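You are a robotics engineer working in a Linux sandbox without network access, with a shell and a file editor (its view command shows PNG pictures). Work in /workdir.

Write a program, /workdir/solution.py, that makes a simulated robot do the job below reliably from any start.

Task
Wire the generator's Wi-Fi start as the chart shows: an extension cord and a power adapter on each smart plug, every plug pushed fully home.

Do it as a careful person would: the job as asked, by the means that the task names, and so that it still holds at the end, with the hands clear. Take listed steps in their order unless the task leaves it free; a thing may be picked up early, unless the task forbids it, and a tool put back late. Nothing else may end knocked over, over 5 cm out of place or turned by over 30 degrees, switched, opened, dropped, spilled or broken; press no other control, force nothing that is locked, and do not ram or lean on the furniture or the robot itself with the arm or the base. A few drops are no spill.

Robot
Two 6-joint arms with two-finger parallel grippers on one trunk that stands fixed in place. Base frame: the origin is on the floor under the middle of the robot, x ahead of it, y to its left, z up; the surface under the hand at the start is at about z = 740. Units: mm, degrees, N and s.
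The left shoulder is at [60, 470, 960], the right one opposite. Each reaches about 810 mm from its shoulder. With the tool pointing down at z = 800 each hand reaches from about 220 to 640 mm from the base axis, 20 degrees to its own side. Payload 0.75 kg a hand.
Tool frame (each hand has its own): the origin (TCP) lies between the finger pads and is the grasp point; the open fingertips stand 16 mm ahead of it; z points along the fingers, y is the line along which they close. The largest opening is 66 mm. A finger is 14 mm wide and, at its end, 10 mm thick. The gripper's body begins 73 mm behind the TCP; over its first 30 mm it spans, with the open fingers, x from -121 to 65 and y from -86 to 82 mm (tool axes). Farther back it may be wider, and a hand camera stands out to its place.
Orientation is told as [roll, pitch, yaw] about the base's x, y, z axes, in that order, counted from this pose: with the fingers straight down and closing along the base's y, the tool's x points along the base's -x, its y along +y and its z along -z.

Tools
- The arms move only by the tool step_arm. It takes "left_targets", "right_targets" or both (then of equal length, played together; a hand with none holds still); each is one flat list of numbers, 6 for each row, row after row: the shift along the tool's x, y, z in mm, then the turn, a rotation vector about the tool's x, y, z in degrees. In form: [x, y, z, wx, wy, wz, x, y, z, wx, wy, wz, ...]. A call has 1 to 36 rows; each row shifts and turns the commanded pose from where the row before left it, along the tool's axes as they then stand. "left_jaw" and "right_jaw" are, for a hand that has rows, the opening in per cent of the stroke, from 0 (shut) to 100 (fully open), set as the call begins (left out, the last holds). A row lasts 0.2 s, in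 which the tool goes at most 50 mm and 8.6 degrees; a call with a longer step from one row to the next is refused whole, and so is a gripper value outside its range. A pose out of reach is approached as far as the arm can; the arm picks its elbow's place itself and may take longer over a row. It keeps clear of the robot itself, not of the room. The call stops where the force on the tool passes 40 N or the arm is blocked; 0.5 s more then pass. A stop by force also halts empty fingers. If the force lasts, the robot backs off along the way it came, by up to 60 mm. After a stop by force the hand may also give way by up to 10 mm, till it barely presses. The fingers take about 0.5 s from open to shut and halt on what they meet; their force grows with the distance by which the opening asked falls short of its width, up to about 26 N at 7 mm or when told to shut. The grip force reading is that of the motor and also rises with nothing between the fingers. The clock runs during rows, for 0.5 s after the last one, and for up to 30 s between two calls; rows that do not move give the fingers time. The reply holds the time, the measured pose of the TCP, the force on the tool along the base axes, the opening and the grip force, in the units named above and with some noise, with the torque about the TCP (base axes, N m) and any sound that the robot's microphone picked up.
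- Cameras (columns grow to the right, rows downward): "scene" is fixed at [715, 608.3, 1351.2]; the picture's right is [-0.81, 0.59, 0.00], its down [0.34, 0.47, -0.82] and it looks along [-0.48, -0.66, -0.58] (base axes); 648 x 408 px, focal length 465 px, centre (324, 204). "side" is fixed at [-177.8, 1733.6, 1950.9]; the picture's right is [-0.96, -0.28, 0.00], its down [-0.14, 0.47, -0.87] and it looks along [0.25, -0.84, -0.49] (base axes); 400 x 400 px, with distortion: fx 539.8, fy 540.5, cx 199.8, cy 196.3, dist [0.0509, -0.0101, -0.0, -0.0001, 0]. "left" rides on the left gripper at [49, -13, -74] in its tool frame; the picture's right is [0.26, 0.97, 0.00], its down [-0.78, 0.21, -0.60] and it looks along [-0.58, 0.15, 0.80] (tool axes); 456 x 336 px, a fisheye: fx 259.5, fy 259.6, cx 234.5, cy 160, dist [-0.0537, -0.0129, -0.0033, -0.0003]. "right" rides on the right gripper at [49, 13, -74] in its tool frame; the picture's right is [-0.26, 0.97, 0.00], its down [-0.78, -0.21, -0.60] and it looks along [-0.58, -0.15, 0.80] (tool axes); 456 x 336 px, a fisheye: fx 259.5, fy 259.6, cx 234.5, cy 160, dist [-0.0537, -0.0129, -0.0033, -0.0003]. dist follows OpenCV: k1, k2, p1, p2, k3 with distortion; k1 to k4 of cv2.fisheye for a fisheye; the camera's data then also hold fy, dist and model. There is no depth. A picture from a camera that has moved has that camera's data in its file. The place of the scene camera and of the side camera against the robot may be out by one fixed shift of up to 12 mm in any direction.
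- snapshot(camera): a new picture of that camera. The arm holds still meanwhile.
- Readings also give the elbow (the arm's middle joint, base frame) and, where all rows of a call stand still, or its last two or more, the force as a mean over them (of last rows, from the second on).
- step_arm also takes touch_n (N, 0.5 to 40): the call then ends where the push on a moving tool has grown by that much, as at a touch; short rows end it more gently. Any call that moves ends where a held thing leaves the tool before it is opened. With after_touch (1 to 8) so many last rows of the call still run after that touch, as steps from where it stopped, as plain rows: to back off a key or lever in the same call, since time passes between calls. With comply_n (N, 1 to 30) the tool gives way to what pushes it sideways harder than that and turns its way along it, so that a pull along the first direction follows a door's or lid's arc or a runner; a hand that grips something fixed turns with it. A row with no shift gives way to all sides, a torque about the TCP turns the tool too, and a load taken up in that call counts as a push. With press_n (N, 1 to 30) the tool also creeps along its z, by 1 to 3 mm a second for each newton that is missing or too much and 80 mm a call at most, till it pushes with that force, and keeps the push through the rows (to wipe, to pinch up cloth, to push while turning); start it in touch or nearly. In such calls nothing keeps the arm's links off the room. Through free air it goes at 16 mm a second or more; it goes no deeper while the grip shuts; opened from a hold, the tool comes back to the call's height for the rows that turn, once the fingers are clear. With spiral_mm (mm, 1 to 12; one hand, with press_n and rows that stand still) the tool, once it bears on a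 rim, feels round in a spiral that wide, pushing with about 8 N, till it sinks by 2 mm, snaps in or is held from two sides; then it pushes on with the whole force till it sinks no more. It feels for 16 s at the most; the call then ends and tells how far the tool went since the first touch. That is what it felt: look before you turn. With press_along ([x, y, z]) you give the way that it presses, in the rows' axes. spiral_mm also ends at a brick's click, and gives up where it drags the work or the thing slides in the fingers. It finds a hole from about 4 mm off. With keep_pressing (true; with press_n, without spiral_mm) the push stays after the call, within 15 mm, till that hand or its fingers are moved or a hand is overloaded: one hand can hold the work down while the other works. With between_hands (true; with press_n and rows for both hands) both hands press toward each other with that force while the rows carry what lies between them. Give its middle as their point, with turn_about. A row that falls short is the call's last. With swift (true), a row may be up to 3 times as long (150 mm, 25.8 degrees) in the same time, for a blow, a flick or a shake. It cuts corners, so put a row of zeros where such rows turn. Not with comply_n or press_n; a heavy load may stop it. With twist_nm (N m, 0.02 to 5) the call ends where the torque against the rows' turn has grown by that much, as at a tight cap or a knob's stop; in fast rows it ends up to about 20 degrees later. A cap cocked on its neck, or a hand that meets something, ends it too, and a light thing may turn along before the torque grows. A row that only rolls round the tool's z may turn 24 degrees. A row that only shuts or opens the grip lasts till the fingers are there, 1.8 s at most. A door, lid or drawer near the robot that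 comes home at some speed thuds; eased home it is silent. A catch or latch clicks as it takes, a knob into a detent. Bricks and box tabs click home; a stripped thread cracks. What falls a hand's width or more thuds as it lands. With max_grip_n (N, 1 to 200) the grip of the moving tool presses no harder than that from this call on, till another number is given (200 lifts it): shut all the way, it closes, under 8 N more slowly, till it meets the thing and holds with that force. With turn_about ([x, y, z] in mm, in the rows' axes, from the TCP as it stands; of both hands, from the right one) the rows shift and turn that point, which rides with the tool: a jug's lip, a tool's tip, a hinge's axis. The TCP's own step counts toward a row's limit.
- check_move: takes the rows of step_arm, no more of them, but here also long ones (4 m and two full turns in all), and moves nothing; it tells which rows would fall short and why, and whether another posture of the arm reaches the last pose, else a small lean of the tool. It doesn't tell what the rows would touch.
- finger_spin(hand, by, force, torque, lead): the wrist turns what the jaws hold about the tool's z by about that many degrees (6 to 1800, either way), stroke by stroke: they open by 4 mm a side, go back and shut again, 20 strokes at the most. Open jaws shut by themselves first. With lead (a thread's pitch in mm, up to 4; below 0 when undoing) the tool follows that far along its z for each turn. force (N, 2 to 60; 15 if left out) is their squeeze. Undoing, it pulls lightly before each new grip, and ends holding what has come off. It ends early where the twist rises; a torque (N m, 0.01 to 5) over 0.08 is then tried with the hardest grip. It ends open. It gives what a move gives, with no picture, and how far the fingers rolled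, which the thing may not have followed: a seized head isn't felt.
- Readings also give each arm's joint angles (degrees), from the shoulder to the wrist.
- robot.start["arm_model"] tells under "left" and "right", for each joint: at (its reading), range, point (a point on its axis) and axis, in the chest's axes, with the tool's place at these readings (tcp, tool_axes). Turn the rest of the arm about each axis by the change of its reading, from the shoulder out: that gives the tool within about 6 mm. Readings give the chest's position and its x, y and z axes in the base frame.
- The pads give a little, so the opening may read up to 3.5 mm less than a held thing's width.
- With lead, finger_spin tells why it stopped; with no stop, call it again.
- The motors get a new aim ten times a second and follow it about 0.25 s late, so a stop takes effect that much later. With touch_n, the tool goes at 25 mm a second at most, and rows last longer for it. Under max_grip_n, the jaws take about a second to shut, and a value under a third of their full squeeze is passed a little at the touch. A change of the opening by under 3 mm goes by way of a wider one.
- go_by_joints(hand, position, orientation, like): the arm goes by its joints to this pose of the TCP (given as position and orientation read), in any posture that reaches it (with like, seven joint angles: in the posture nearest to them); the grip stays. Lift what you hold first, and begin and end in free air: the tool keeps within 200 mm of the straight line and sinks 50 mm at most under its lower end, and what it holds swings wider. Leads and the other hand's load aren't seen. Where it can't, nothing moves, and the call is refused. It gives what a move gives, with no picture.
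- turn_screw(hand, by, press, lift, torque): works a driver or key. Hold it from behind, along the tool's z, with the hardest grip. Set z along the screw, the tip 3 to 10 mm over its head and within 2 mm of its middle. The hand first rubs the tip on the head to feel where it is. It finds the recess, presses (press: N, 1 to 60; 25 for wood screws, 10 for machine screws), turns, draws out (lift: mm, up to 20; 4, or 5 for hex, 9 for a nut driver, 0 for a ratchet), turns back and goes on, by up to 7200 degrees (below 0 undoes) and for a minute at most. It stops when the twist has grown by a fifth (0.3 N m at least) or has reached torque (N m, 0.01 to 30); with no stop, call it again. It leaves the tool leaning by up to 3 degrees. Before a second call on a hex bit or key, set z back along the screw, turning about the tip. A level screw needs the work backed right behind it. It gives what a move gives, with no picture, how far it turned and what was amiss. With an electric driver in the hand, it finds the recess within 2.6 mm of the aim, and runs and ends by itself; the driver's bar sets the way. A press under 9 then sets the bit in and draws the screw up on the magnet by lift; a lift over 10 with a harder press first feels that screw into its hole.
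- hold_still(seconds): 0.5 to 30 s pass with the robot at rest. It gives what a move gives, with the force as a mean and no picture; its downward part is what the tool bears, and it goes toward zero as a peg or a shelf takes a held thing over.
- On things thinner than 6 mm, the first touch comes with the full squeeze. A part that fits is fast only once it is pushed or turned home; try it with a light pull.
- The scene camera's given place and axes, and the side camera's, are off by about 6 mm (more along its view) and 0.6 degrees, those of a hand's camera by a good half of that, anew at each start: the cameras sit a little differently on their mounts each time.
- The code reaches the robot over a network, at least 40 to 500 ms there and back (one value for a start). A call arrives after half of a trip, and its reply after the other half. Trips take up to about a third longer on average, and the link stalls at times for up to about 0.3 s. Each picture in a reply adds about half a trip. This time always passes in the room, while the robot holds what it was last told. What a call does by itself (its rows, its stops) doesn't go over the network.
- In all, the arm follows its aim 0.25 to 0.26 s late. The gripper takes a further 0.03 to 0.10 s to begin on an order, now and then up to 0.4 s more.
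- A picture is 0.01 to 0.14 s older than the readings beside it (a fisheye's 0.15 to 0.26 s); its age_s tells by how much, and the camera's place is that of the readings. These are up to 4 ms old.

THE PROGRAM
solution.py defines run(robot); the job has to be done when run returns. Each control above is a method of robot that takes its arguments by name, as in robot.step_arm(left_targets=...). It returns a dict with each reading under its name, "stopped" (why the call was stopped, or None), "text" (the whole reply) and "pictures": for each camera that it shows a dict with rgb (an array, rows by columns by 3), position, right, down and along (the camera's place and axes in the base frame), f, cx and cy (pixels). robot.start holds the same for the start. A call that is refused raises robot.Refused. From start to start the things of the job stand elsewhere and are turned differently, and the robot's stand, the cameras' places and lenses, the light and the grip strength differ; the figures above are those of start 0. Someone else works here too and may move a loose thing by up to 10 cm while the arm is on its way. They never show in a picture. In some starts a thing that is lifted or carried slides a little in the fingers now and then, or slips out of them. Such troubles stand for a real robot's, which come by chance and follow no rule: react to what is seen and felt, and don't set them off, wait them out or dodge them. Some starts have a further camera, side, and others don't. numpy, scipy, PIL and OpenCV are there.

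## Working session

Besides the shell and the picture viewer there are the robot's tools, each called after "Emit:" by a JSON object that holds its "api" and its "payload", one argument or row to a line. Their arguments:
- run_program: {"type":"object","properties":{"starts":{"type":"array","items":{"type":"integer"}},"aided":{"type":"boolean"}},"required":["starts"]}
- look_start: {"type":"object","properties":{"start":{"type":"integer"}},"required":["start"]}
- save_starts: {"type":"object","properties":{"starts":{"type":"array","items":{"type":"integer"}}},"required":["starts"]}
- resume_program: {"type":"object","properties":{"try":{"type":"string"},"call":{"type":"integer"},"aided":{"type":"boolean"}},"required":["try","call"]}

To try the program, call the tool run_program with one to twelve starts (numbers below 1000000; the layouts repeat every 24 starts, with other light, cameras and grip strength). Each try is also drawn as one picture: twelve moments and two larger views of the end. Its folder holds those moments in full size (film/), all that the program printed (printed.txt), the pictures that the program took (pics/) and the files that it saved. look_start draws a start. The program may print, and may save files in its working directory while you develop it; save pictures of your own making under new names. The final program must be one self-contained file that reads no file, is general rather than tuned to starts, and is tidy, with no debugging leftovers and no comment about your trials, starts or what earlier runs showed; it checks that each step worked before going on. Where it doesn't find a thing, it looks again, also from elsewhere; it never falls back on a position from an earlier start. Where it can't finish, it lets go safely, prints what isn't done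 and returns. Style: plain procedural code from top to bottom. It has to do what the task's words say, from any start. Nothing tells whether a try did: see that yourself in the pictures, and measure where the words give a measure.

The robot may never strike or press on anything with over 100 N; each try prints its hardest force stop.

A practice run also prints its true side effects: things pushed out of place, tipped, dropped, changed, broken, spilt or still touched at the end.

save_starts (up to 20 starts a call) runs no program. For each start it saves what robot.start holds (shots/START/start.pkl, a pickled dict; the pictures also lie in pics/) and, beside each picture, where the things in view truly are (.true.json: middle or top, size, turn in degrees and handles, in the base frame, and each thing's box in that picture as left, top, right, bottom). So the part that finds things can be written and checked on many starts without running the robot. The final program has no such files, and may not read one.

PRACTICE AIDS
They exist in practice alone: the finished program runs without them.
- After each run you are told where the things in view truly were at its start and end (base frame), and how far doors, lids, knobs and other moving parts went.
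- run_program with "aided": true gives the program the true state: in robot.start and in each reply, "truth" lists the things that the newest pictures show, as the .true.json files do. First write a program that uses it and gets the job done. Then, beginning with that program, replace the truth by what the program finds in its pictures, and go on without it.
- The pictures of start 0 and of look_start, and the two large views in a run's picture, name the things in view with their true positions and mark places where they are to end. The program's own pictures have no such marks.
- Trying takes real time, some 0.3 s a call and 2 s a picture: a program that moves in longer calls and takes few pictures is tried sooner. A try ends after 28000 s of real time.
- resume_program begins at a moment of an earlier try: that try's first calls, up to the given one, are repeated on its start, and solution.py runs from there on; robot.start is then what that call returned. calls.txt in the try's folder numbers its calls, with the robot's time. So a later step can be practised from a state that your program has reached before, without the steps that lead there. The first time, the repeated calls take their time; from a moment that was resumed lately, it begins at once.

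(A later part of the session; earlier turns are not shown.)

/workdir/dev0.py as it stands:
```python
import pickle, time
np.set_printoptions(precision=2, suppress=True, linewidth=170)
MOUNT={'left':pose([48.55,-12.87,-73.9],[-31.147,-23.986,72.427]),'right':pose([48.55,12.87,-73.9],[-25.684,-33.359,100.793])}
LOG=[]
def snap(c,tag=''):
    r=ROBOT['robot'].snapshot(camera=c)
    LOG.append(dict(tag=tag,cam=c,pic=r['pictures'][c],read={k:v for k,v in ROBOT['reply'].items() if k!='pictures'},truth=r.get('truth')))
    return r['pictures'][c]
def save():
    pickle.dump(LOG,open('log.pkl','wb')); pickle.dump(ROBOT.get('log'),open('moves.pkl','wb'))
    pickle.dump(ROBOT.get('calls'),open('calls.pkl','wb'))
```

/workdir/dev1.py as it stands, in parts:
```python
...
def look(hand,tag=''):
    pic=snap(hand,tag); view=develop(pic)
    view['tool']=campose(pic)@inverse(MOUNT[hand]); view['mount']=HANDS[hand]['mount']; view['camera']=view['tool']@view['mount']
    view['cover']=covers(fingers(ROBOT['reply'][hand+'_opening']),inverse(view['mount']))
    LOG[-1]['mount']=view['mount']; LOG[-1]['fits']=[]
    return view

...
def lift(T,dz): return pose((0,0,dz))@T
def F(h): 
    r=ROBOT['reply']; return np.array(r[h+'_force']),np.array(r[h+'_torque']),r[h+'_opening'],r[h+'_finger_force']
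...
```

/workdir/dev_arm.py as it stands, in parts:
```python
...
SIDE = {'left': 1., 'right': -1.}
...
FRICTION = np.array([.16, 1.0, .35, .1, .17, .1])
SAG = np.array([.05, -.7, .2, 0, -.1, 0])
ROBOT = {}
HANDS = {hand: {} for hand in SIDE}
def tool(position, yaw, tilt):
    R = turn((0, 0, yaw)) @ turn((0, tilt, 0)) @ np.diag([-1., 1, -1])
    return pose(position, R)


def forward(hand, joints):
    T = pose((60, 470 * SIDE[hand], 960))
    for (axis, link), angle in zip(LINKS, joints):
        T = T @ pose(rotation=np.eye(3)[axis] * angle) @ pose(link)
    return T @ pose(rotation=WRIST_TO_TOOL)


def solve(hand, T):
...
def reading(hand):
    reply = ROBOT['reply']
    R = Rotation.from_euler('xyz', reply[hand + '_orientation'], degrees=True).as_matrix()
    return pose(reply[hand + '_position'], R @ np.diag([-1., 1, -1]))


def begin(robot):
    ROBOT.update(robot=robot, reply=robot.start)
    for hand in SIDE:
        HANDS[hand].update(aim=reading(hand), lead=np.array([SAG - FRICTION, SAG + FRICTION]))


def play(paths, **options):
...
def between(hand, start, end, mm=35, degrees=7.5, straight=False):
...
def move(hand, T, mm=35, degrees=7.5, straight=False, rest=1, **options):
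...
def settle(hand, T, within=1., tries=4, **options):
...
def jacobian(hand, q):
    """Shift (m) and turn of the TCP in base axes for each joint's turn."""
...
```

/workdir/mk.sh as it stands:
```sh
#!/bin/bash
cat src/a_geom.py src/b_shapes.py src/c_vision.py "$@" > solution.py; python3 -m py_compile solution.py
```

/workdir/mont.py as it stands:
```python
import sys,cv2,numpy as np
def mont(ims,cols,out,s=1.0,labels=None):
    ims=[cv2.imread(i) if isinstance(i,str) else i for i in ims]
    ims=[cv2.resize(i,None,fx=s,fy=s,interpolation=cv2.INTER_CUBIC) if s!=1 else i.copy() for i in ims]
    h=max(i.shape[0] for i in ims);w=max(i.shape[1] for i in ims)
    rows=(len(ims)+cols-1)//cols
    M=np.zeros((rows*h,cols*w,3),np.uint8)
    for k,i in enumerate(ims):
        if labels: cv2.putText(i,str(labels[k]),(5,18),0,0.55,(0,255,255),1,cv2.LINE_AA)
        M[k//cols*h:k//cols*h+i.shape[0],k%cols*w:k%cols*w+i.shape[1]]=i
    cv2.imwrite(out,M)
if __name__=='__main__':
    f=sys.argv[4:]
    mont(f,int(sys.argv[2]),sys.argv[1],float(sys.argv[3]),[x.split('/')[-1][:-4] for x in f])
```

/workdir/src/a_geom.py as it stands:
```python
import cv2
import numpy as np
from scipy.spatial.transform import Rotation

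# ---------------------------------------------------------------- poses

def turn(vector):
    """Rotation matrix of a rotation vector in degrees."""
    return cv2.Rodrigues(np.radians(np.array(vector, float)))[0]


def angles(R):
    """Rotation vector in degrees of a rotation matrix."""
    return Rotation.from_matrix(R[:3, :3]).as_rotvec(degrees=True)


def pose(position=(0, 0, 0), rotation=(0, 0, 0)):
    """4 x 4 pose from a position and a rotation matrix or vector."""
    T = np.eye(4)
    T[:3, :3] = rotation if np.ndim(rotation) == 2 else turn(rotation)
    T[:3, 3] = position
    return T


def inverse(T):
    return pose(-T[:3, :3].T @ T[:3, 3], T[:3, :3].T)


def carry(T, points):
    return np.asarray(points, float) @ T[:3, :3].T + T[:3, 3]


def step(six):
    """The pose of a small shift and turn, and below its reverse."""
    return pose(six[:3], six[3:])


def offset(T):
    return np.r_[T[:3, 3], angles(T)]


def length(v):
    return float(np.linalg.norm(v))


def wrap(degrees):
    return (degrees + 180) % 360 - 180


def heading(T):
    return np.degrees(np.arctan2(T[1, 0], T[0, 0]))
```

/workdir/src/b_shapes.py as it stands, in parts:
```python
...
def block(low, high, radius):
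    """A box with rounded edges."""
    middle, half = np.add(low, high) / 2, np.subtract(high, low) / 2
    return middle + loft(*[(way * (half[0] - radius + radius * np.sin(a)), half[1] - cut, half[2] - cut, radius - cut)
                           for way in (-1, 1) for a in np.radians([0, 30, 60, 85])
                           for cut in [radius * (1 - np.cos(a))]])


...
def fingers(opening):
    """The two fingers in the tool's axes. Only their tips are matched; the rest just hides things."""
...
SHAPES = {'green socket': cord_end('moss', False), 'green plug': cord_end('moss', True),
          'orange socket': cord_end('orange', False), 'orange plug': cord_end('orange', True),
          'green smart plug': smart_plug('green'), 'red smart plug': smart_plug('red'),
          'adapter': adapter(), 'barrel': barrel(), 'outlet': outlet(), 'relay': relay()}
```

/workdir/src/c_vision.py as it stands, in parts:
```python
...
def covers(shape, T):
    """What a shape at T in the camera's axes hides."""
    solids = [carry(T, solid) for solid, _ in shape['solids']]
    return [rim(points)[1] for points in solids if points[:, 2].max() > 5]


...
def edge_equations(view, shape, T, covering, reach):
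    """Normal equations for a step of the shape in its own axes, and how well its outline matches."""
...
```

View /workdir/v/a.png

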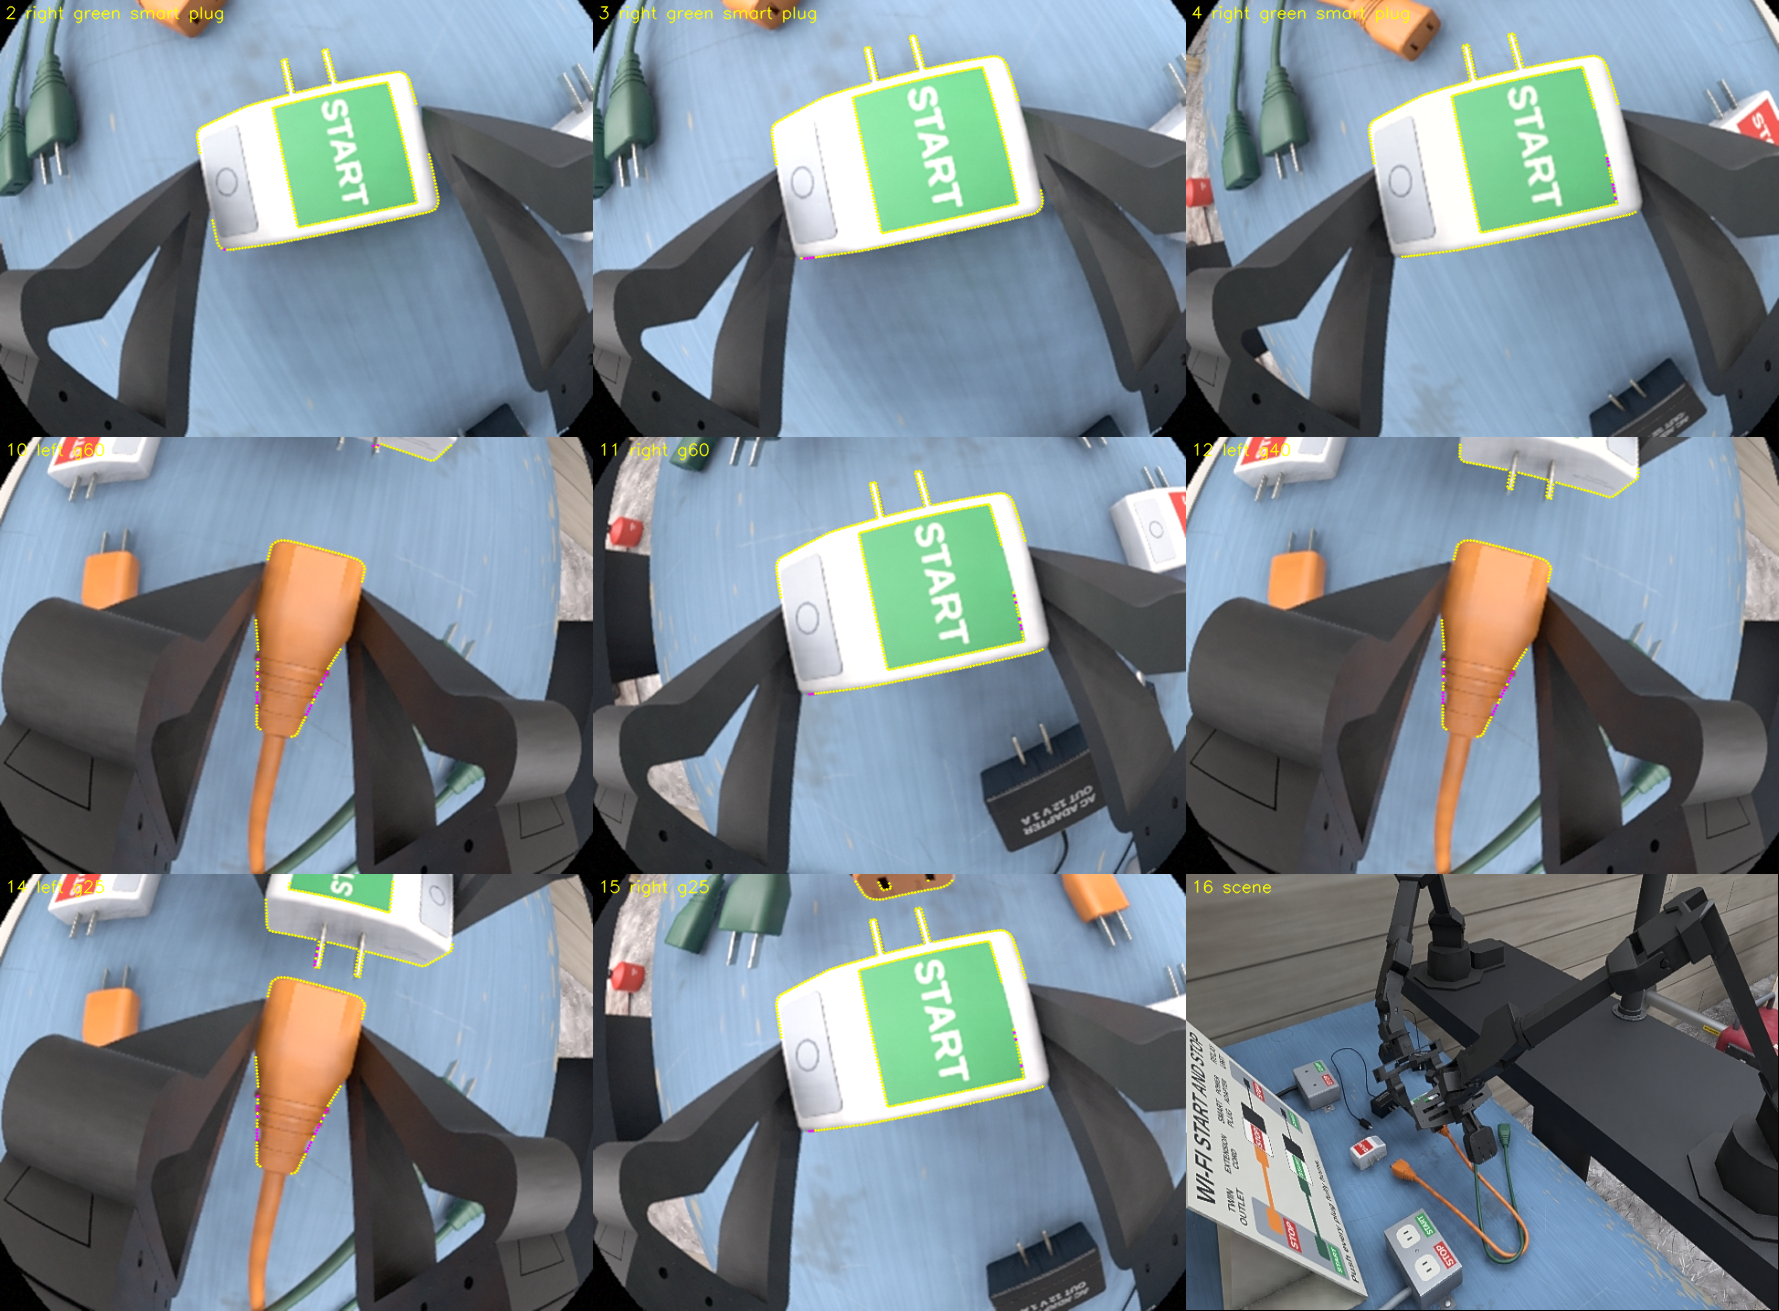

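```bash
cd /workdir; cat >> src/c_vision.py <<'EOF'


def adjoint(T):
    """Turns a small step taken before T into the same step taken after it."""
    R = T[:3, :3].T
    return np.block([[R, R @ np.radians(np.cross(T[:3, 3], np.eye(3)))], [np.zeros((3, 3)), R]])


def fit_pair(views, shapes, poses, priors, spreads, coverings, reaches=(4, 3, 2, 1.5, 1, 1)):
    """Fits two shapes in one or two views. The poses are the second shape in the first one's axes, the first shape
    in the first view and, with two views, the second shape in the second view."""
    stiffness = np.diag(1 / np.square(np.ravel(spreads).astype(float)))
    for reach in reaches:
        H = stiffness.copy()
        g = stiffness @ np.concatenate([offset(inverse(T) @ prior) for T, prior in zip(poses, priors)])
        matches = []
        for k, view in enumerate(views):
            across = inverse(poses[0]) if k else poses[0]
            own, other = np.zeros((2, 6, len(H)))
            own[:, 6 * k + 6:6 * k + 12] = np.eye(6)
            other[:, 6 * k + 6:6 * k + 12] = adjoint(across)
            other[:, :6] = -adjoint(across) if k else np.eye(6)
            sightings = [(shapes[k], poses[k + 1], own), (shapes[1 - k], poses[k + 1] @ across, other)]
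            for (shape, T, J), beside in zip(sightings, sightings[::-1]):
                h, pull, match, _ = edge_equations(view, shape, T, coverings[k] + covers(*beside[:2]), reach)
                H += J.T @ h @ J
                g += J.T @ pull
                matches.append(match)
        poses = [T @ step(change) for T, change in zip(poses, np.linalg.solve(H, g).reshape(-1, 6))]
    return poses, matches, np.sqrt(np.diag(np.linalg.inv(H)))[:6]
EOF
python3 - <<'EOF'
exec(open('src/a_geom.py').read()+open('src/c_vision.py').read())
T=pose((10,20,30),(20,-30,50));d=np.array([.01,.02,-.01,.02,.01,-.03])
print(offset(inverse(T)@step(d)@T),adjoint(T)@d)
EOF
cat >> dev1.py <<'EOF'

STIFF=np.array([150,300,300,60,130,12.5])
FLIP=pose(rotation=(0,0,180))
def pair(K,I,E,tag=''):
    """E: correction such that X = inv(L@I) @ R@I @ E"""
    V={h:look(h,tag) for h in SIDE}
    X0=inverse(V['left']['tool']@I['left'])@V['right']['tool']@I['right']
    P=[X0@E]+[inverse(V[h]['mount'])@I[h] for h in SIDE]
    C=[V[h]['cover']+covers(fingers(ROBOT['reply'][o+'_opening']),Q@inverse(I[o])) for h,o,Q in(('left','right',P[1]@P[0]),('right','left',P[2]@inverse(P[0])))]
    P,m,s=fit_pair([V[h] for h in SIDE],[SHAPES[K[h]] for h in SIDE],P,P,[[5,5,5,4,4,4]]+[[1,1,1,2,2,2]]*2,C,(8,6,4,3,2,1.5,1,1))
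    for k,h in enumerate(SIDE): I[h]=V[h]['mount']@P[k+1]
    LOG[-2]['fits']=[(K['left'],P[1],C[0]),(K['right'],P[1]@P[0],C[0])]; LOG[-1]['fits']=[(K['right'],P[2],C[1]),(K['left'],P[2]@inverse(P[0]),C[1])]
    X0=inverse(V['left']['tool']@I['left'])@V['right']['tool']@I['right']
    E=inverse(X0)@P[0]
    print(tag,'X',offset(P[0]@FLIP),'E',offset(E),np.array(m),s)
    return P[0],E
def loaded(h,T,point,force,way=None):
    """aim that holds the tool at T while it pushes with force (base axes) at point"""
    q=solve(h,T); J=jacobian(h,q); low,high=HANDS[h]['lead']
    s=0 if way is None else np.clip((solve(h,pose(way)@T)-q)/.03,-1,1)
    return forward(h,q+(low+high)/2+(high-low)/2*s+np.degrees(J.T@np.r_[force,np.cross(point-T[:3,3],force)/1000]/STIFF))
def glide(aims,mm=3,deg=1.5,rest=2,**kw):
    P={h:between(h,HANDS[h]['aim'],T,mm,deg,True) for h,T in aims.items()}; n=max(map(len,P.values()))
    P={h:[HANDS[h]['aim']@step(offset(inverse(HANDS[h]['aim'])@T)*min(1,(k+1)/n)) for k in range(n+rest)] for h,T in aims.items()}
    return play(P,**kw)
EOF
cat > e10.py <<'EOF'
def run(robot):
    ROBOT.update(robot=robot,reply=robot.start)
    H,I=pickle.load(open('/workdir/runs/014_start0/state.pkl','rb')); HANDS.update(H)
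    K={'left':'orange socket','right':'green smart plug'}; E=np.eye(4)
    glide({'left':loaded('left',reading('left'),np.zeros(3),np.zeros(3))})
    X,E=pair(K,I,E,'a')
    for g in (19,17,17):
        settle('right',reading('left')@I['left']@pose((g,0,0))@FLIP@inverse(E)@inverse(I['right']),.7,2)
        X,E=pair(K,I,E,'g%d'%g)
    pickle.dump((HANDS,I,E),open('state.pkl','wb'))
    d=I['right'][:3,0]; t0={h:reading(h) for h in SIDE}
    r=ROBOT['reply']=robot.step_arm(right_targets=[0.]*18,press_n=12,spiral_mm=4,press_along=d.tolist())
    print([l for l in r['text'].split('\n') if not l.startswith(('left_','right_','chest'))],[reading(h)[:3,3]-t0[h][:3,3] for h in SIDE]); HANDS['right']['aim']=reading('right')
    X,E=pair(K,I,E,'sp')
    for f in (5,10,15,20,25):
        W=reading('left')@I['left']; a=W[:3,0]
        X=inverse(W)@reading('right')@I['right']@E
        TR=W@pose((X[0,3]-1,0,0))@FLIP@inverse(E)@inverse(I['right'])
        glide({'left':loaded('left',t0['left'],W[:3,3],a*f),'right':loaded('right',TR,W[:3,3],-a*f,-a)})
        print(f,F('left')[0],F('right')[0],[reading(h)[:3,3]-t0[h][:3,3] for h in SIDE])
        X,E=pair(K,I,E,'f%d'%f)
        if 'snap' in ROBOT['reply']['text']: break
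    save()
EOF
./mk.sh dev_arm.py dev0.py dev1.py e10.py
```

```text
[ 1.36325424e-02 -1.82822741e-02 -1.34809907e-02 -8.01776823e-05
 -1.22884703e-02 -3.53410111e-02] [ 1.36399810e-02 -1.82818539e-02 -1.34811537e-02 -8.01776823e-05
 -1.22884703e-02 -3.53410111e-02]
```

Emit:
{"api": "resume_program", "payload": {
  "try": "014_start0",
  "call": 46
}}

```text
start 0: the program ran to its end; ended at 76 s after 32 calls; force stops 0; side effects: rig orange cord socket is still touched; rig start is still touched; rig orange cord socket does not stay where it was left; picture: runs/015_start0/film.png
truly, at the start (base frame, mm): short orange extension cord middle [344.0, 224.0, 749.0]; short orange cord socket middle [392.0, 80.0, 750.0], turned -149.0 degrees; short orange cord plug middle [452.0, 105.0, 751.0], turned -149.0 degrees; short green extension cord middle [305.0, 222.0, 748.0]; short green cord socket middle [265.0, 74.0, 750.0], turned 175.0 degrees; short green cord plug middle [314.0, 63.0, 753.0], turned 172.0 degrees; adapter lead middle [453.0, -323.0, 743.0]; power adapter middle [432.0, -165.0, 755.0], turned 17.0 degrees; barrel plug middle [493.0, -144.0, 746.0], turned 17.0 degrees; adapter lead middle [246.0, -427.0, 742.0]; power adapter middle [286.0, -256.0, 755.0], turned -24.0 degrees; barrel plug middle [345.0, -279.0, 746.0], turned -24.0 degrees; green taped smart plug middle [419.0, -11.0, 755.0], turned 168.0 degrees; red taped smart plug middle [520.0, -49.0, 755.0], turned -172.0 degrees; wiring chart middle [710.0, -22.0, 873.0], turned -95.0 degrees
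truly, at the end (base frame, mm): short orange extension cord middle [422.0, 186.0, 756.0]; short orange cord socket middle [412.0, 40.0, 802.0], turned -179.0 degrees; short orange cord plug middle [485.0, 37.0, 751.0], turned -169.0 degrees; short green extension cord middle [382.0, 196.0, 751.0]; short green cord socket middle [275.0, 80.0, 750.0], turned 145.0 degrees; short green cord plug middle [340.0, 46.0, 755.0], turned 153.0 degrees; adapter lead middle [453.0, -323.0, 743.0]; power adapter middle [432.0, -165.0, 755.0], turned 17.0 degrees; barrel plug middle [493.0, -144.0, 746.0], turned 17.0 degrees; adapter lead middle [246.0, -427.0, 742.0]; power adapter middle [286.0, -256.0, 755.0], turned -24.0 degrees; barrel plug middle [345.0, -279.0, 746.0], turned -24.0 degrees; green taped smart plug middle [411.0, -8.0, 820.0], turned -179.0 degrees; red taped smart plug middle [520.0, -49.0, 755.0], turned -172.0 degrees; wiring chart middle [710.0, -22.0, 873.0], turned -95.0 degrees
a X [24.04 -4.08 -4.55 -1.04 -1.73  3.57] E [-0.16  3.78 -4.95  0.72  3.22  2.9 ] [0.84 0.94 0.93 0.96] [0.21 0.23 0.62 1.04 0.8  0.33]
g19 X [18.51 -0.86 -1.8  -0.18 -0.1   0.38] E [ 0.57  4.32 -5.02  0.77  3.17  3.09] [0.83 0.94 0.92 0.95] [0.17 0.18 0.51 1.07 0.73 0.35]
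g17 X [16.92  0.11  0.15 -0.11  0.33 -0.06] E [ 0.74  4.38 -4.81  0.56  3.16  3.03] [0.84 0.93 0.94 0.96] [0.15 0.19 0.49 1.19 0.72 0.35]
g17 X [17.08  0.24 -0.02  0.05 -0.09 -0.06] E [ 0.65  4.51 -5.09  0.52  3.12  3.02] [0.83 0.93 0.94 0.96] [0.15 0.19 0.5  1.19 0.72 0.34]
['time: 64.4', "right joints allow a turn about the tool's z of: [60.0, -280.0]", 'the right tool went since the first touch: [5.7, 5.1, 3.1]', 'stopped in row 3 (right hand): it sank and bears again, or is held from two sides; the commanded pose is now the measured one'] [array([10.2,  8.2, -0.3]), array([12.4, 11.4, 11.9])]
sp X [15.24  2.79 11.15  1.28 -2.77 -1.71] E [ 0.11  3.48 -5.13  0.32  3.52  2.84] [0.83 0.92 0.95 0.97] [0.17 0.23 0.58 1.23 0.76 0.31]
5 [-1.8  8.8 -2.1] [-0.7 -9.8  2.5] [array([11.5, 11.1, -1.3]), array([15.3, 13.6,  9.7])]
f5 X [14.99  3.21 11.71  0.05  0.26 -0.38] E [ 0.49  4.2  -4.75  0.79  3.58  2.84] [0.84 0.88 0.94 0.9 ] [0.2  0.23 0.6  1.23 0.8  0.32]
10 [-0.5 15.7 -2.6] [ -1.7 -16.6   4.8] [array([12.3, 12.2, -2. ]), array([16.3, 14.7,  8. ])]
f10 X [14.91  3.18 11.22  0.15  0.63 -0.42] E [ 0.42  4.14 -5.1   0.89  3.63  2.74] [0.83 0.9  0.94 0.89] [0.2  0.23 0.61 1.21 0.81 0.32]
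15 [-0.3 23.  -2.6] [ -3.7 -23.6   4.6] [array([12.6, 12.7, -2.5]), array([16.7, 15.5,  7.1])]
f15 X [14.86  3.18 10.48  0.26  0.62 -0.78] E [ 0.27  4.41 -4.81  0.73  3.71  2.89] [0.82 0.92 0.94 0.96] [0.19 0.22 0.57 1.2  0.76 0.32]
20 [-0.4 26.1 -4.1] [ -4.9 -27.8   4.2] [array([12.7, 13.2, -2.9]), array([17.5, 17.8,  7.6])]
f20 X [14.62  3.28 10.93  0.13  2.93 -1.1 ] E [ 0.32  4.15 -4.9   0.96  3.77  2.84] [0.84 0.9  0.94 0.79] [0.24 0.25 0.81 1.32 0.99 0.36]
25 [-2.6 29.2 -6.6] [ -2.9 -28.5   7.1] [array([13.3, 12. , -2.6]), array([18. , 22.7, 11.8])]
f25 X [12.95  3.46 14.4   0.59  4.14 -0.55] E [-0.5   3.98 -5.97  0.44  3.66  2.88] [0.64 0.85 0.94 0.64] [0.3  0.46 0.93 1.73 1.28 0.59]
```

```bash
cd /workdir; sed -i "s/    print(tag,'X',offset(P\[0\]@FLIP),'E',offset(E),np.array(m),s)/    print(tag,'X',offset(P[0]@FLIP),'E',offset(E)[:3],'m %.2f'%min(m),'F',F('right')[0])/" dev1.py; cat > e11.py <<'EOF'
def run(robot):
    ROBOT.update(robot=robot,reply=robot.start)
    H,I=pickle.load(open('/workdir/runs/014_start0/state.pkl','rb')); HANDS.update(H)
    K={'left':'orange socket','right':'green smart plug'}; E=np.eye(4)
    glide({'left':loaded('left',reading('left'),np.zeros(3),np.zeros(3))})
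    X,E=pair(K,I,E,'a')
    at=lambda g,y=0,z=0:reading('left')@I['left']@pose((g,y,z))@FLIP@inverse(E)@inverse(I['right'])
    now=lambda:offset(inverse(reading('left')@I['left'])@reading('right')@I['right']@E@FLIP)
    for y,z in [(0,0),(0,0),(1,0),(-1,0),(0,1.5),(0,-1.5),(2,0),(-2,0),(0,2.5),(0,-2.5)]:
        move('right',at(22,y,z),mm=3,straight=True)
        S=[]
        for g in (19,17.5,16):
            settle('right',at(g,y,z),.7,1); S.append(now()[:3])
        for g in (13.5,11):
            move('right',at(g,y,z),mm=1,straight=True); S.append(now()[:3])
        print((y,z),*S)
        X,E=pair(K,I,E,'   ')
    save()
EOF
./mk.sh dev_arm.py dev0.py dev1.py e11.py
```

```text
(no output)
```

Emit:
{"api": "resume_program", "payload": {
  "try": "014_start0",
  "call": 46
}}

```text
start 0: the program ran to its end; ended at 142 s after 83 calls; force stops 0; side effects: rig orange cord socket is still touched; rig start is still touched; picture: runs/016_start0/film.png
truly, at the start (base frame, mm): short orange extension cord middle [344.0, 224.0, 749.0]; short orange cord socket middle [392.0, 80.0, 750.0], turned -149.0 degrees; short orange cord plug middle [452.0, 105.0, 751.0], turned -149.0 degrees; short green extension cord middle [305.0, 222.0, 748.0]; short green cord socket middle [265.0, 74.0, 750.0], turned 175.0 degrees; short green cord plug middle [314.0, 63.0, 753.0], turned 172.0 degrees; adapter lead middle [453.0, -323.0, 743.0]; power adapter middle [432.0, -165.0, 755.0], turned 17.0 degrees; barrel plug middle [493.0, -144.0, 746.0], turned 17.0 degrees; adapter lead middle [246.0, -427.0, 742.0]; power adapter middle [286.0, -256.0, 755.0], turned -24.0 degrees; barrel plug middle [345.0, -279.0, 746.0], turned -24.0 degrees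; green taped smart plug middle [419.0, -11.0, 755.0], turned 168.0 degrees; red taped smart plug middle [520.0, -49.0, 755.0], turned -172.0 degrees; wiring chart middle [710.0, -22.0, 873.0], turned -95.0 degrees
truly, at the end (base frame, mm): short orange extension cord middle [420.0, 175.0, 763.0]; short orange cord socket middle [401.0, 29.0, 806.0], turned 179.0 degrees; short orange cord plug middle [487.0, 24.0, 751.0], turned -166.0 degrees; short green extension cord middle [380.0, 187.0, 757.0]; short green cord socket middle [270.0, 73.0, 750.0], turned 144.0 degrees; short green cord plug middle [332.0, 40.0, 776.0], turned 151.0 degrees; adapter lead middle [453.0, -323.0, 743.0]; power adapter middle [432.0, -165.0, 755.0], turned 17.0 degrees; barrel plug middle [493.0, -144.0, 746.0], turned 17.0 degrees; adapter lead middle [246.0, -427.0, 742.0]; power adapter middle [286.0, -256.0, 755.0], turned -24.0 degrees; barrel plug middle [345.0, -279.0, 746.0], turned -24.0 degrees; green taped smart plug middle [396.0, -24.0, 808.0], turned 179.0 degrees; red taped smart plug middle [520.0, -49.0, 755.0], turned -172.0 degrees; wiring chart middle [710.0, -22.0, 873.0], turned -95.0 degrees
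a X [23.86 -3.96 -4.73 -0.82 -1.74  3.62] E [-0.12  3.85 -4.98] m 0.85 F [ 1.2  0.  -2.4]
(0, 0) [19.44  1.58 -0.22] [18.46  0.76 -0.27] [16.76  0.36 -1.16] [14.06  0.42 -0.73] [12.37  0.19 -0.95]
    X [11.72  0.06  0.03 -0.19  0.02 -0.06] E [ 0.36  4.22 -4.85] m 0.84 F [-3.5 -3.5  0.9]
(0, 0) [19.49 -0.83 -3.92] [18.14  0.21 -1.82] [16.7  -0.42 -0.14] [15.01 -0.2   0.42] [11.49 -0.27  0.07]
    X [11.44  0.1   0.82  0.25 -0.01  0.15] E [ 0.34  4.26 -5.06] m 0.83 F [-3.7 -4.7 -0.1]
(1, 0) [19.41  0.47 -1.1 ] [18.31  2.04  0.49] [16.34  1.62  0.73] [15.27  0.99  1.  ] [15.36  0.98  0.85]
    X [15.1   1.37  1.73 -0.43  0.11 -0.56] E [ 0.22  4.43 -5.  ] m 0.83 F [-3.6 -7.6  2.6]
(-1, 0) [19.21 -0.47 -3.07] [17.15 -2.02 -1.51] [16.75 -1.2  -0.95] [14.68 -0.83  0.25] [12.38 -0.45  0.16]
    X [11.98  0.06  1.08  0.01 -0.21  0.08] E [ 0.28  4.21 -5.01] m 0.83 F [-4.  -4.  -0.1]
(0, 1.5) [19.43  0.16  0.62] [17.95 -0.58  1.29] [16.25  0.6   3.43] [15.34  0.6   3.29] [15.57  0.77  3.51]
    X [15.05  1.04  4.4  -0.21 -0.07 -0.49] E [ 0.48  4.11 -5.07] m 0.83 F [-4.1 -5.3  0.8]
(0, -1.5) [19.56  1.5  -1.1 ] [17.46 -0.43 -0.24] [16.76 -0.54  0.22] [15.35 -0.14  1.24] [15.4   0.1   1.08]
    X [15.04 -0.05  2.16  0.21 -0.05 -0.28] E [ 0.37  4.12 -4.72] m 0.83 F [-4.4 -7.7  1.9]
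(2, 0) [19.15  1.53 -0.07] [18.13  2.23 -0.06] [17.23  1.81  0.19] [15.46  2.33  1.58] [15.38  2.28  1.54]
    X [15.06  2.2   2.13 -0.25  0.3  -0.36] E [ 0.25  4.44 -4.98] m 0.82 F [-3.7 -6.5  0.5]
(-2, 0) [18.97 -3.   -0.57] [17.39 -3.23 -0.18] [16.78 -2.6   0.82] [15.38 -1.42  2.05] [15.29 -1.61  2.35]
    X [15.02 -1.03  3.22  0.14 -0.05 -0.43] E [ 0.49  4.38 -4.98] m 0.83 F [-3.3 -6.   0.1]
(0, 2.5) [19.47 -1.21  2.89] [18.98 -1.42  3.  ] [17.39 -2.03  3.53] [15.24  0.61  6.  ] [15.25  0.58  6.2 ]
    X [14.99  1.06  7.15  0.29 -0.23 -0.33] E [ 0.74  4.12 -4.81] m 0.82 F [-3.5 -7.8  1.2]
(0, -2.5) [18.93 -0.03 -0.29] [16.94  1.33  1.44] [15.64  0.28  1.76] [14.93  0.85  1.72] [15.06  0.53  1.49]
    X [15.02  0.74  2.49  0.24  0.09 -0.49] E [ 0.37  4.24 -4.8 ] m 0.83 F [-2.9 -7.6  1.6]
```

```bash
cd /workdir; cat > e12.py <<'EOF'
def run(robot):
    begin(robot)
    move('left',tool((330,400,1000),0,0))
    move('right',tool((400,-30,850),-90,33))
    h='right'; glide({h:loaded(h,reading(h),np.zeros(3),np.zeros(3))})
    A=HANDS[h]['aim']; q0=solve(h,A); np.set_printoptions(precision=2)
    def stat(name,f,n=12):
        Q=[];P=[]
        for k in range(n):
            f(k); Q.append(solve(h,reading(h))-q0); P.append(reading(h)[:3,3])
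        Q=np.array(Q);print(name,'mean',Q.mean(0),'sd',Q.std(0),'dsd',np.diff(Q,axis=0).std(0)/1.41,'p',np.diff(P,axis=0).std(0)/1.41); print('     j5',Q[:,5])
    def still(k): ROBOT['reply']=robot.hold_still(seconds=.7)
    stat('hold',still)
    stat('1 zero',lambda k:play({h:[A]}))
    stat('6 zero',lambda k:play({h:[A]*6}))
    stat('tiny',lambda k:play({h:[A@pose((.01*(k%2),0,0))]}))
    stat('tiny+5',lambda k:play({h:[A@pose((.01*(k%2),0,0))]*6}))
    stat('1mm',lambda k:play({h:[A@pose((1,0,0)),A]}))
    stat('other',lambda k:play({'left':[HANDS['left']['aim']]}))
EOF
./mk.sh dev_arm.py dev0.py dev1.py e12.py
```

```text
(no output)
```

Emit:
{"api": "run_program", "payload": {
  "starts": [1],
  "aided": true
}}

```text
start 1: the program ran to its end; ended at 110 s after 87 calls; force stops 0; side effects: none; picture: runs/017_start1/film.png
truly, at the start (base frame, mm): short orange extension cord middle [447.0, 188.0, 744.0]; short orange cord socket middle [376.0, 49.0, 750.0], turned 171.0 degrees; short orange cord plug middle [434.0, 32.0, 750.0], turned 171.0 degrees; short green extension cord middle [377.0, 364.0, 745.0]; short green cord socket middle [342.0, 216.0, 750.0], turned 178.0 degrees; short green cord plug middle [402.0, 206.0, 750.0], turned 178.0 degrees; adapter lead middle [625.0, -274.0, 753.0]; power adapter middle [479.0, -191.0, 755.0], turned 36.0 degrees; barrel plug middle [530.0, -151.0, 746.0], turned 36.0 degrees; adapter lead middle [437.0, -318.0, 743.0]; power adapter middle [337.0, -174.0, 755.0], turned 24.0 degrees; barrel plug middle [394.0, -146.0, 746.0], turned 24.0 degrees; green taped smart plug middle [442.0, -55.0, 755.0], turned 176.0 degrees; red taped smart plug middle [529.0, -1.0, 755.0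], turned 177.0 degrees
truly, at the end (base frame, mm): short orange extension cord middle [447.0, 188.0, 744.0]; short orange cord socket middle [376.0, 49.0, 750.0], turned 171.0 degrees; short orange cord plug middle [434.0, 32.0, 750.0], turned 171.0 degrees; short green extension cord middle [377.0, 364.0, 745.0]; short green cord socket middle [342.0, 216.0, 750.0], turned 178.0 degrees; short green cord plug middle [402.0, 206.0, 750.0], turned 178.0 degrees; adapter lead middle [625.0, -274.0, 753.0]; power adapter middle [479.0, -191.0, 755.0], turned 36.0 degrees; barrel plug middle [530.0, -151.0, 746.0], turned 36.0 degrees; adapter lead middle [437.0, -318.0, 743.0]; power adapter middle [337.0, -174.0, 755.0], turned 24.0 degrees; barrel plug middle [394.0, -146.0, 746.0], turned 24.0 degrees; green taped smart plug middle [442.0, -55.0, 755.0], turned 176.0 degrees; red taped smart plug middle [529.0, -1.0, 755.0], turned 177.0 degrees; wiring chart middle [763.0, -27.0, 873.0], turned -71.0 degrees
hold mean [ 0.03  0.64 -0.36 -0.41  0.15  0.5 ] sd [0.03 0.04 0.03 0.06 0.07 0.07] dsd [0.01 0.01 0.02 0.04 0.04 0.04] p [0.04 0.05 0.05]
     j5 [0.62 0.66 0.49 0.5  0.52 0.41 0.43 0.44 0.44 0.45 0.5  0.51]
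1 zero mean [ 0.05  0.53 -0.31 -0.46  0.12  0.54] sd [0.01 0.01 0.01 0.01 0.02 0.02] dsd [0.01 0.01 0.01 0.   0.01 0.  ] p [0.07 0.02 0.04]
     j5 [0.51 0.52 0.52 0.53 0.53 0.54 0.54 0.54 0.56 0.56 0.57 0.57]
6 zero mean [ 0.02  0.5  -0.43 -0.53  0.3   0.55] sd [0.02 0.01 0.05 0.02 0.07 0.02] dsd [0.01 0.01 0.02 0.   0.03 0.02] p [0.06 0.   0.06]
     j5 [0.58 0.58 0.51 0.52 0.52 0.54 0.55 0.55 0.56 0.56 0.57 0.57]
tiny mean [ 0.04  0.43 -0.43 -0.59  0.27  0.62] sd [0.02 0.02 0.03 0.07 0.05 0.07] dsd [0.01 0.01 0.02 0.04 0.03 0.04] p [0.02 0.03 0.06]
     j5 [0.57 0.63 0.67 0.67 0.67 0.67 0.67 0.7  0.7  0.52 0.52 0.52]
tiny+5 mean [ 0.02  0.4  -0.41 -0.49  0.24  0.54] sd [0.   0.01 0.   0.01 0.01 0.01] dsd [0. 0. 0. 0. 0. 0.] p [0.   0.   0.03]
     j5 [0.53 0.53 0.53 0.54 0.54 0.54 0.54 0.55 0.55 0.55 0.55 0.57]
1mm mean [ 0.02  0.37 -0.35 -0.48  0.19  0.6 ] sd [0.01 0.02 0.04 0.03 0.05 0.05] dsd [0.01 0.01 0.02 0.02 0.04 0.04] p [0.06 0.05 0.06]
     j5 [0.57 0.67 0.67 0.67 0.56 0.56 0.6  0.6  0.6  0.6  0.6  0.51]
other mean [ 0.02  0.38 -0.26 -0.48  0.19  0.52] sd [0.01 0.02 0.04 0.07 0.05 0.1 ] dsd [0.01 0.01 0.04 0.05 0.03 0.05] p [0.04 0.06 0.05]
     j5 [0.48 0.45 0.42 0.39 0.36 0.59 0.64 0.63 0.61 0.6  0.58 0.57]
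```

```bash
cd /workdir; cat > e13.py <<'EOF'
def run(robot):
    begin(robot)
    move('left',tool((330,400,1000),0,0))
    move('right',tool((400,-30,850),-90,33))
    h='right'; A=HANDS[h]['aim']; D=[]
    for d in (np.eye(6)[5]*.06,np.eye(6)[1]*.25,np.eye(6)[3]*.06):
        for t in list(range(0,24))+list(range(24,0,-1)):
            T=A@step(d*t); play({h:[T]})
            D.append((solve(h,T),solve(h,reading(h)),ROBOT['reply']['right_joint angles'],reading(h),T))
    pickle.dump(D,open('D.pkl','wb'))
EOF
./mk.sh dev_arm.py dev0.py dev1.py e13.py; cat > an3.py <<'EOF'
import pickle,numpy as np,sys
np.set_printoptions(precision=2,suppress=True,linewidth=170)
import cv2
ims=[]
D=pickle.load(open(sys.argv[1]+'/D.pkl','rb'))
C=np.array([d[0] for d in D]);Q=np.array([d[1] for d in D]);J=np.array([d[2] for d in D]);J=np.c_[J[:,0],J[:,1],J[:,3]-90,J[:,4:]]
for j in range(6):
    im=np.full((300,900,3),255,np.uint8);sc=120/np.abs(np.r_[C[:,j],Q[:,j]]-C[:,j].mean()).max()
    cv2.putText(im,'j%d range %.2f'%(j,120/sc),(5,15),0,.5,(0,0,0))
    for k in range(len(C)):
        for A,c in((C,(0,0,0)),(J,(0,180,0)),(Q,(0,0,255))):
            cv2.circle(im,(int(5+k*890/len(C)),int(150-(A[k,j]-C[:,j].mean())*sc)),2,c,-1)
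    ims.append(im)
from mont import mont
mont(ims,2,'v/a.png')
EOF
```

```text
(no output)
```

Emit:
{"api": "run_program", "payload": {
  "starts": [1],
  "aided": true
}}

```text
start 1: the program ran to its end; ended at 126 s after 146 calls; force stops 0; side effects: none; picture: runs/018_start1/film.png
truly, at the start (base frame, mm): short orange extension cord middle [447.0, 188.0, 744.0]; short orange cord socket middle [376.0, 49.0, 750.0], turned 171.0 degrees; short orange cord plug middle [434.0, 32.0, 750.0], turned 171.0 degrees; short green extension cord middle [377.0, 364.0, 745.0]; short green cord socket middle [342.0, 216.0, 750.0], turned 178.0 degrees; short green cord plug middle [402.0, 206.0, 750.0], turned 178.0 degrees; adapter lead middle [625.0, -274.0, 753.0]; power adapter middle [479.0, -191.0, 755.0], turned 36.0 degrees; barrel plug middle [530.0, -151.0, 746.0], turned 36.0 degrees; adapter lead middle [437.0, -318.0, 743.0]; power adapter middle [337.0, -174.0, 755.0], turned 24.0 degrees; barrel plug middle [394.0, -146.0, 746.0], turned 24.0 degrees; green taped smart plug middle [442.0, -55.0, 755.0], turned 176.0 degrees; red taped smart plug middle [529.0, -1.0, 755.0], turned 177.0 degrees
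truly, at the end (base frame, mm): short orange extension cord middle [447.0, 188.0, 744.0]; short orange cord socket middle [376.0, 49.0, 750.0], turned 171.0 degrees; short orange cord plug middle [434.0, 32.0, 750.0], turned 171.0 degrees; short green extension cord middle [377.0, 364.0, 745.0]; short green cord socket middle [342.0, 216.0, 750.0], turned 178.0 degrees; short green cord plug middle [402.0, 206.0, 750.0], turned 178.0 degrees; adapter lead middle [625.0, -274.0, 753.0]; power adapter middle [479.0, -191.0, 755.0], turned 36.0 degrees; barrel plug middle [530.0, -151.0, 746.0], turned 36.0 degrees; adapter lead middle [437.0, -318.0, 743.0]; power adapter middle [337.0, -174.0, 755.0], turned 24.0 degrees; barrel plug middle [394.0, -146.0, 746.0], turned 24.0 degrees; green taped smart plug middle [442.0, -55.0, 755.0], turned 176.0 degrees; red taped smart plug middle [529.0, -1.0, 755.0], turned 177.0 degrees; wiring chart middle [763.0, -27.0, 873.0], turned -71.0 degrees
```

```bash
cd /workdir; python3 an3.py runs/018_start1
```

```text
(no output)
```

View /workdir/v/a.png

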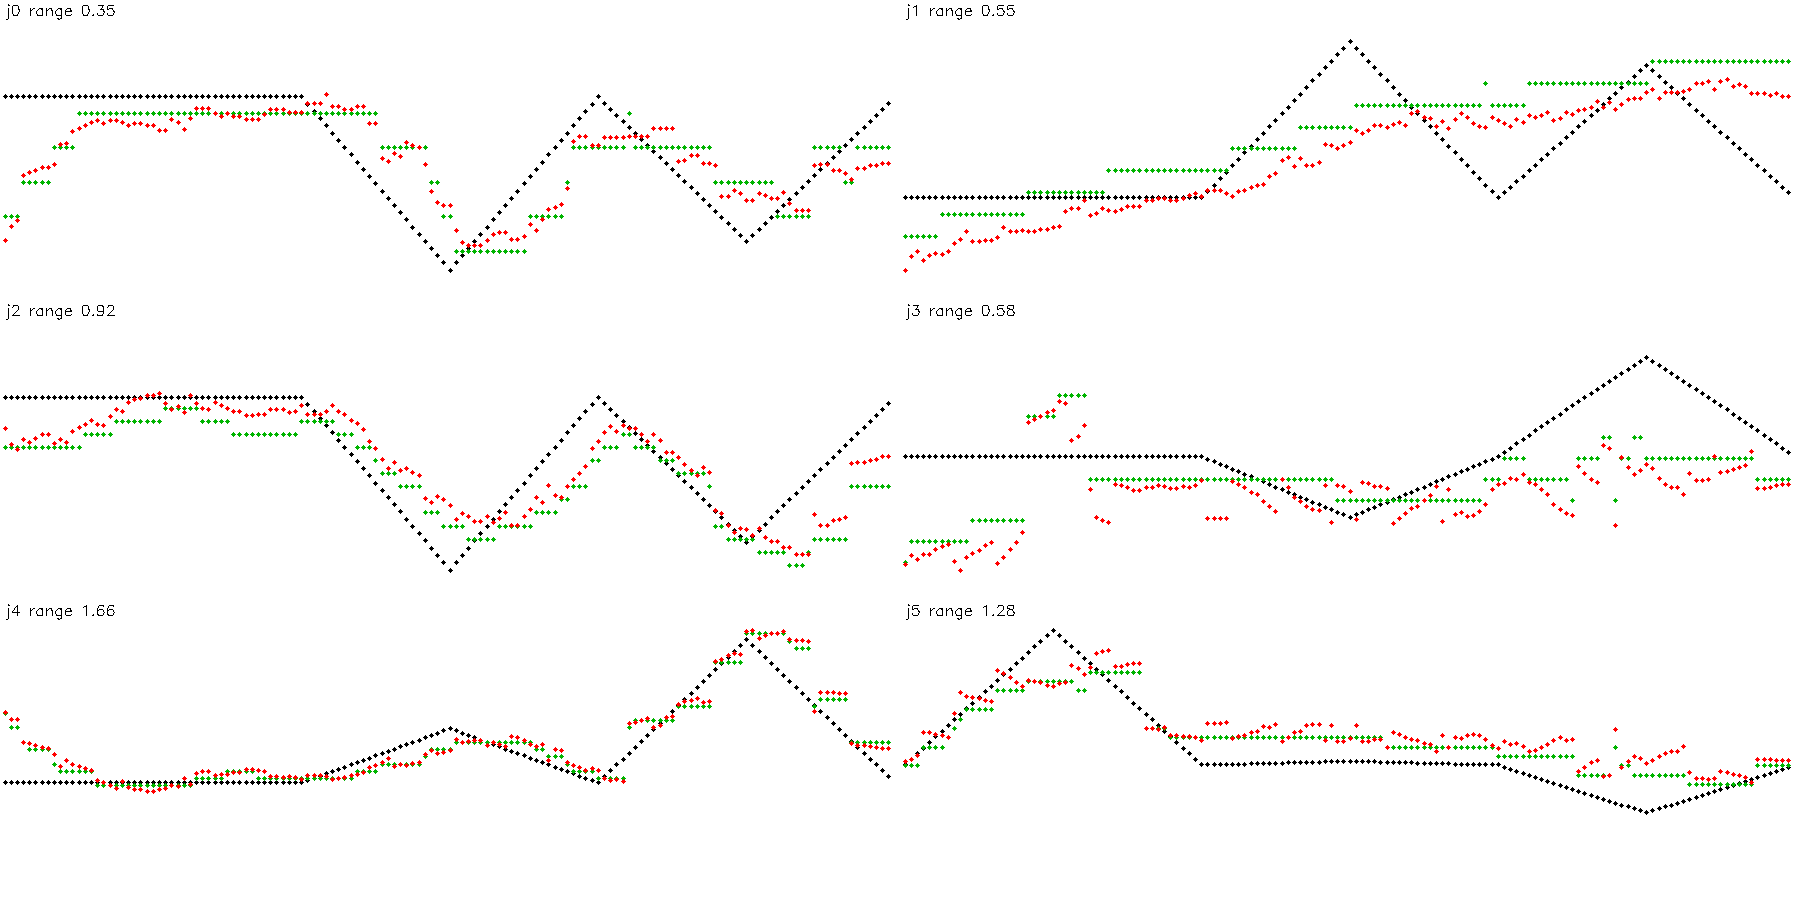

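```bash
cd /workdir; cat > e14.py <<'EOF'
def run(robot):
    begin(robot); rng=np.random.default_rng(0)
    move('left',tool((330,400,1000),0,0))
    h='right'
    for T0,way in [(tool((400,-30,830),-90,35),np.array([0,1.,0])),(tool((450,-300,880),70,-55),np.array([0,0,-1.]))]:
        move(h,lift(reading(h),80)); move(h,T0); print(solve(h,T0))
        for n in (1,2,5):
            trim=np.zeros(6); E=[];G=[]
            for k in range(7):
                T=pose(rng.normal(size=3)*.7)@T0
                q=solve(h,T); dq=solve(h,pose(way)@T)-q; s=np.sign(dq)
                a=forward(h,q+SAG+trim-s*(np.maximum(np.abs(dq)*5,.3)+FRICTION)); b=forward(h,q+SAG+trim+s*FRICTION)
                P=between(h,HANDS[h]['aim'],a,20,4,True)+[a]+[a@step(offset(inverse(a)@b)*(i+1)/n) for i in range(n)]+[b]
                play({h:P}); trim-=(.9 if k==0 else .6)*(solve(h,reading(h))-q); p=reading(h)[:3,3]; E.append(p-T[:3,3])
                play({h:[pose(way*2.5)@b]*2}); G.append(reading(h)[:3,3]-p-way*2.5)
            E=np.array(E);G=np.array(G); print(n,'first',E[0],E[1],'rms',np.sqrt((E[2:]**2).mean(0)),'go mean',G.mean(0),'sd',G.std(0),'trim',trim)
EOF
./mk.sh dev_arm.py dev0.py dev1.py e14.py
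```

```text
(no output)
```

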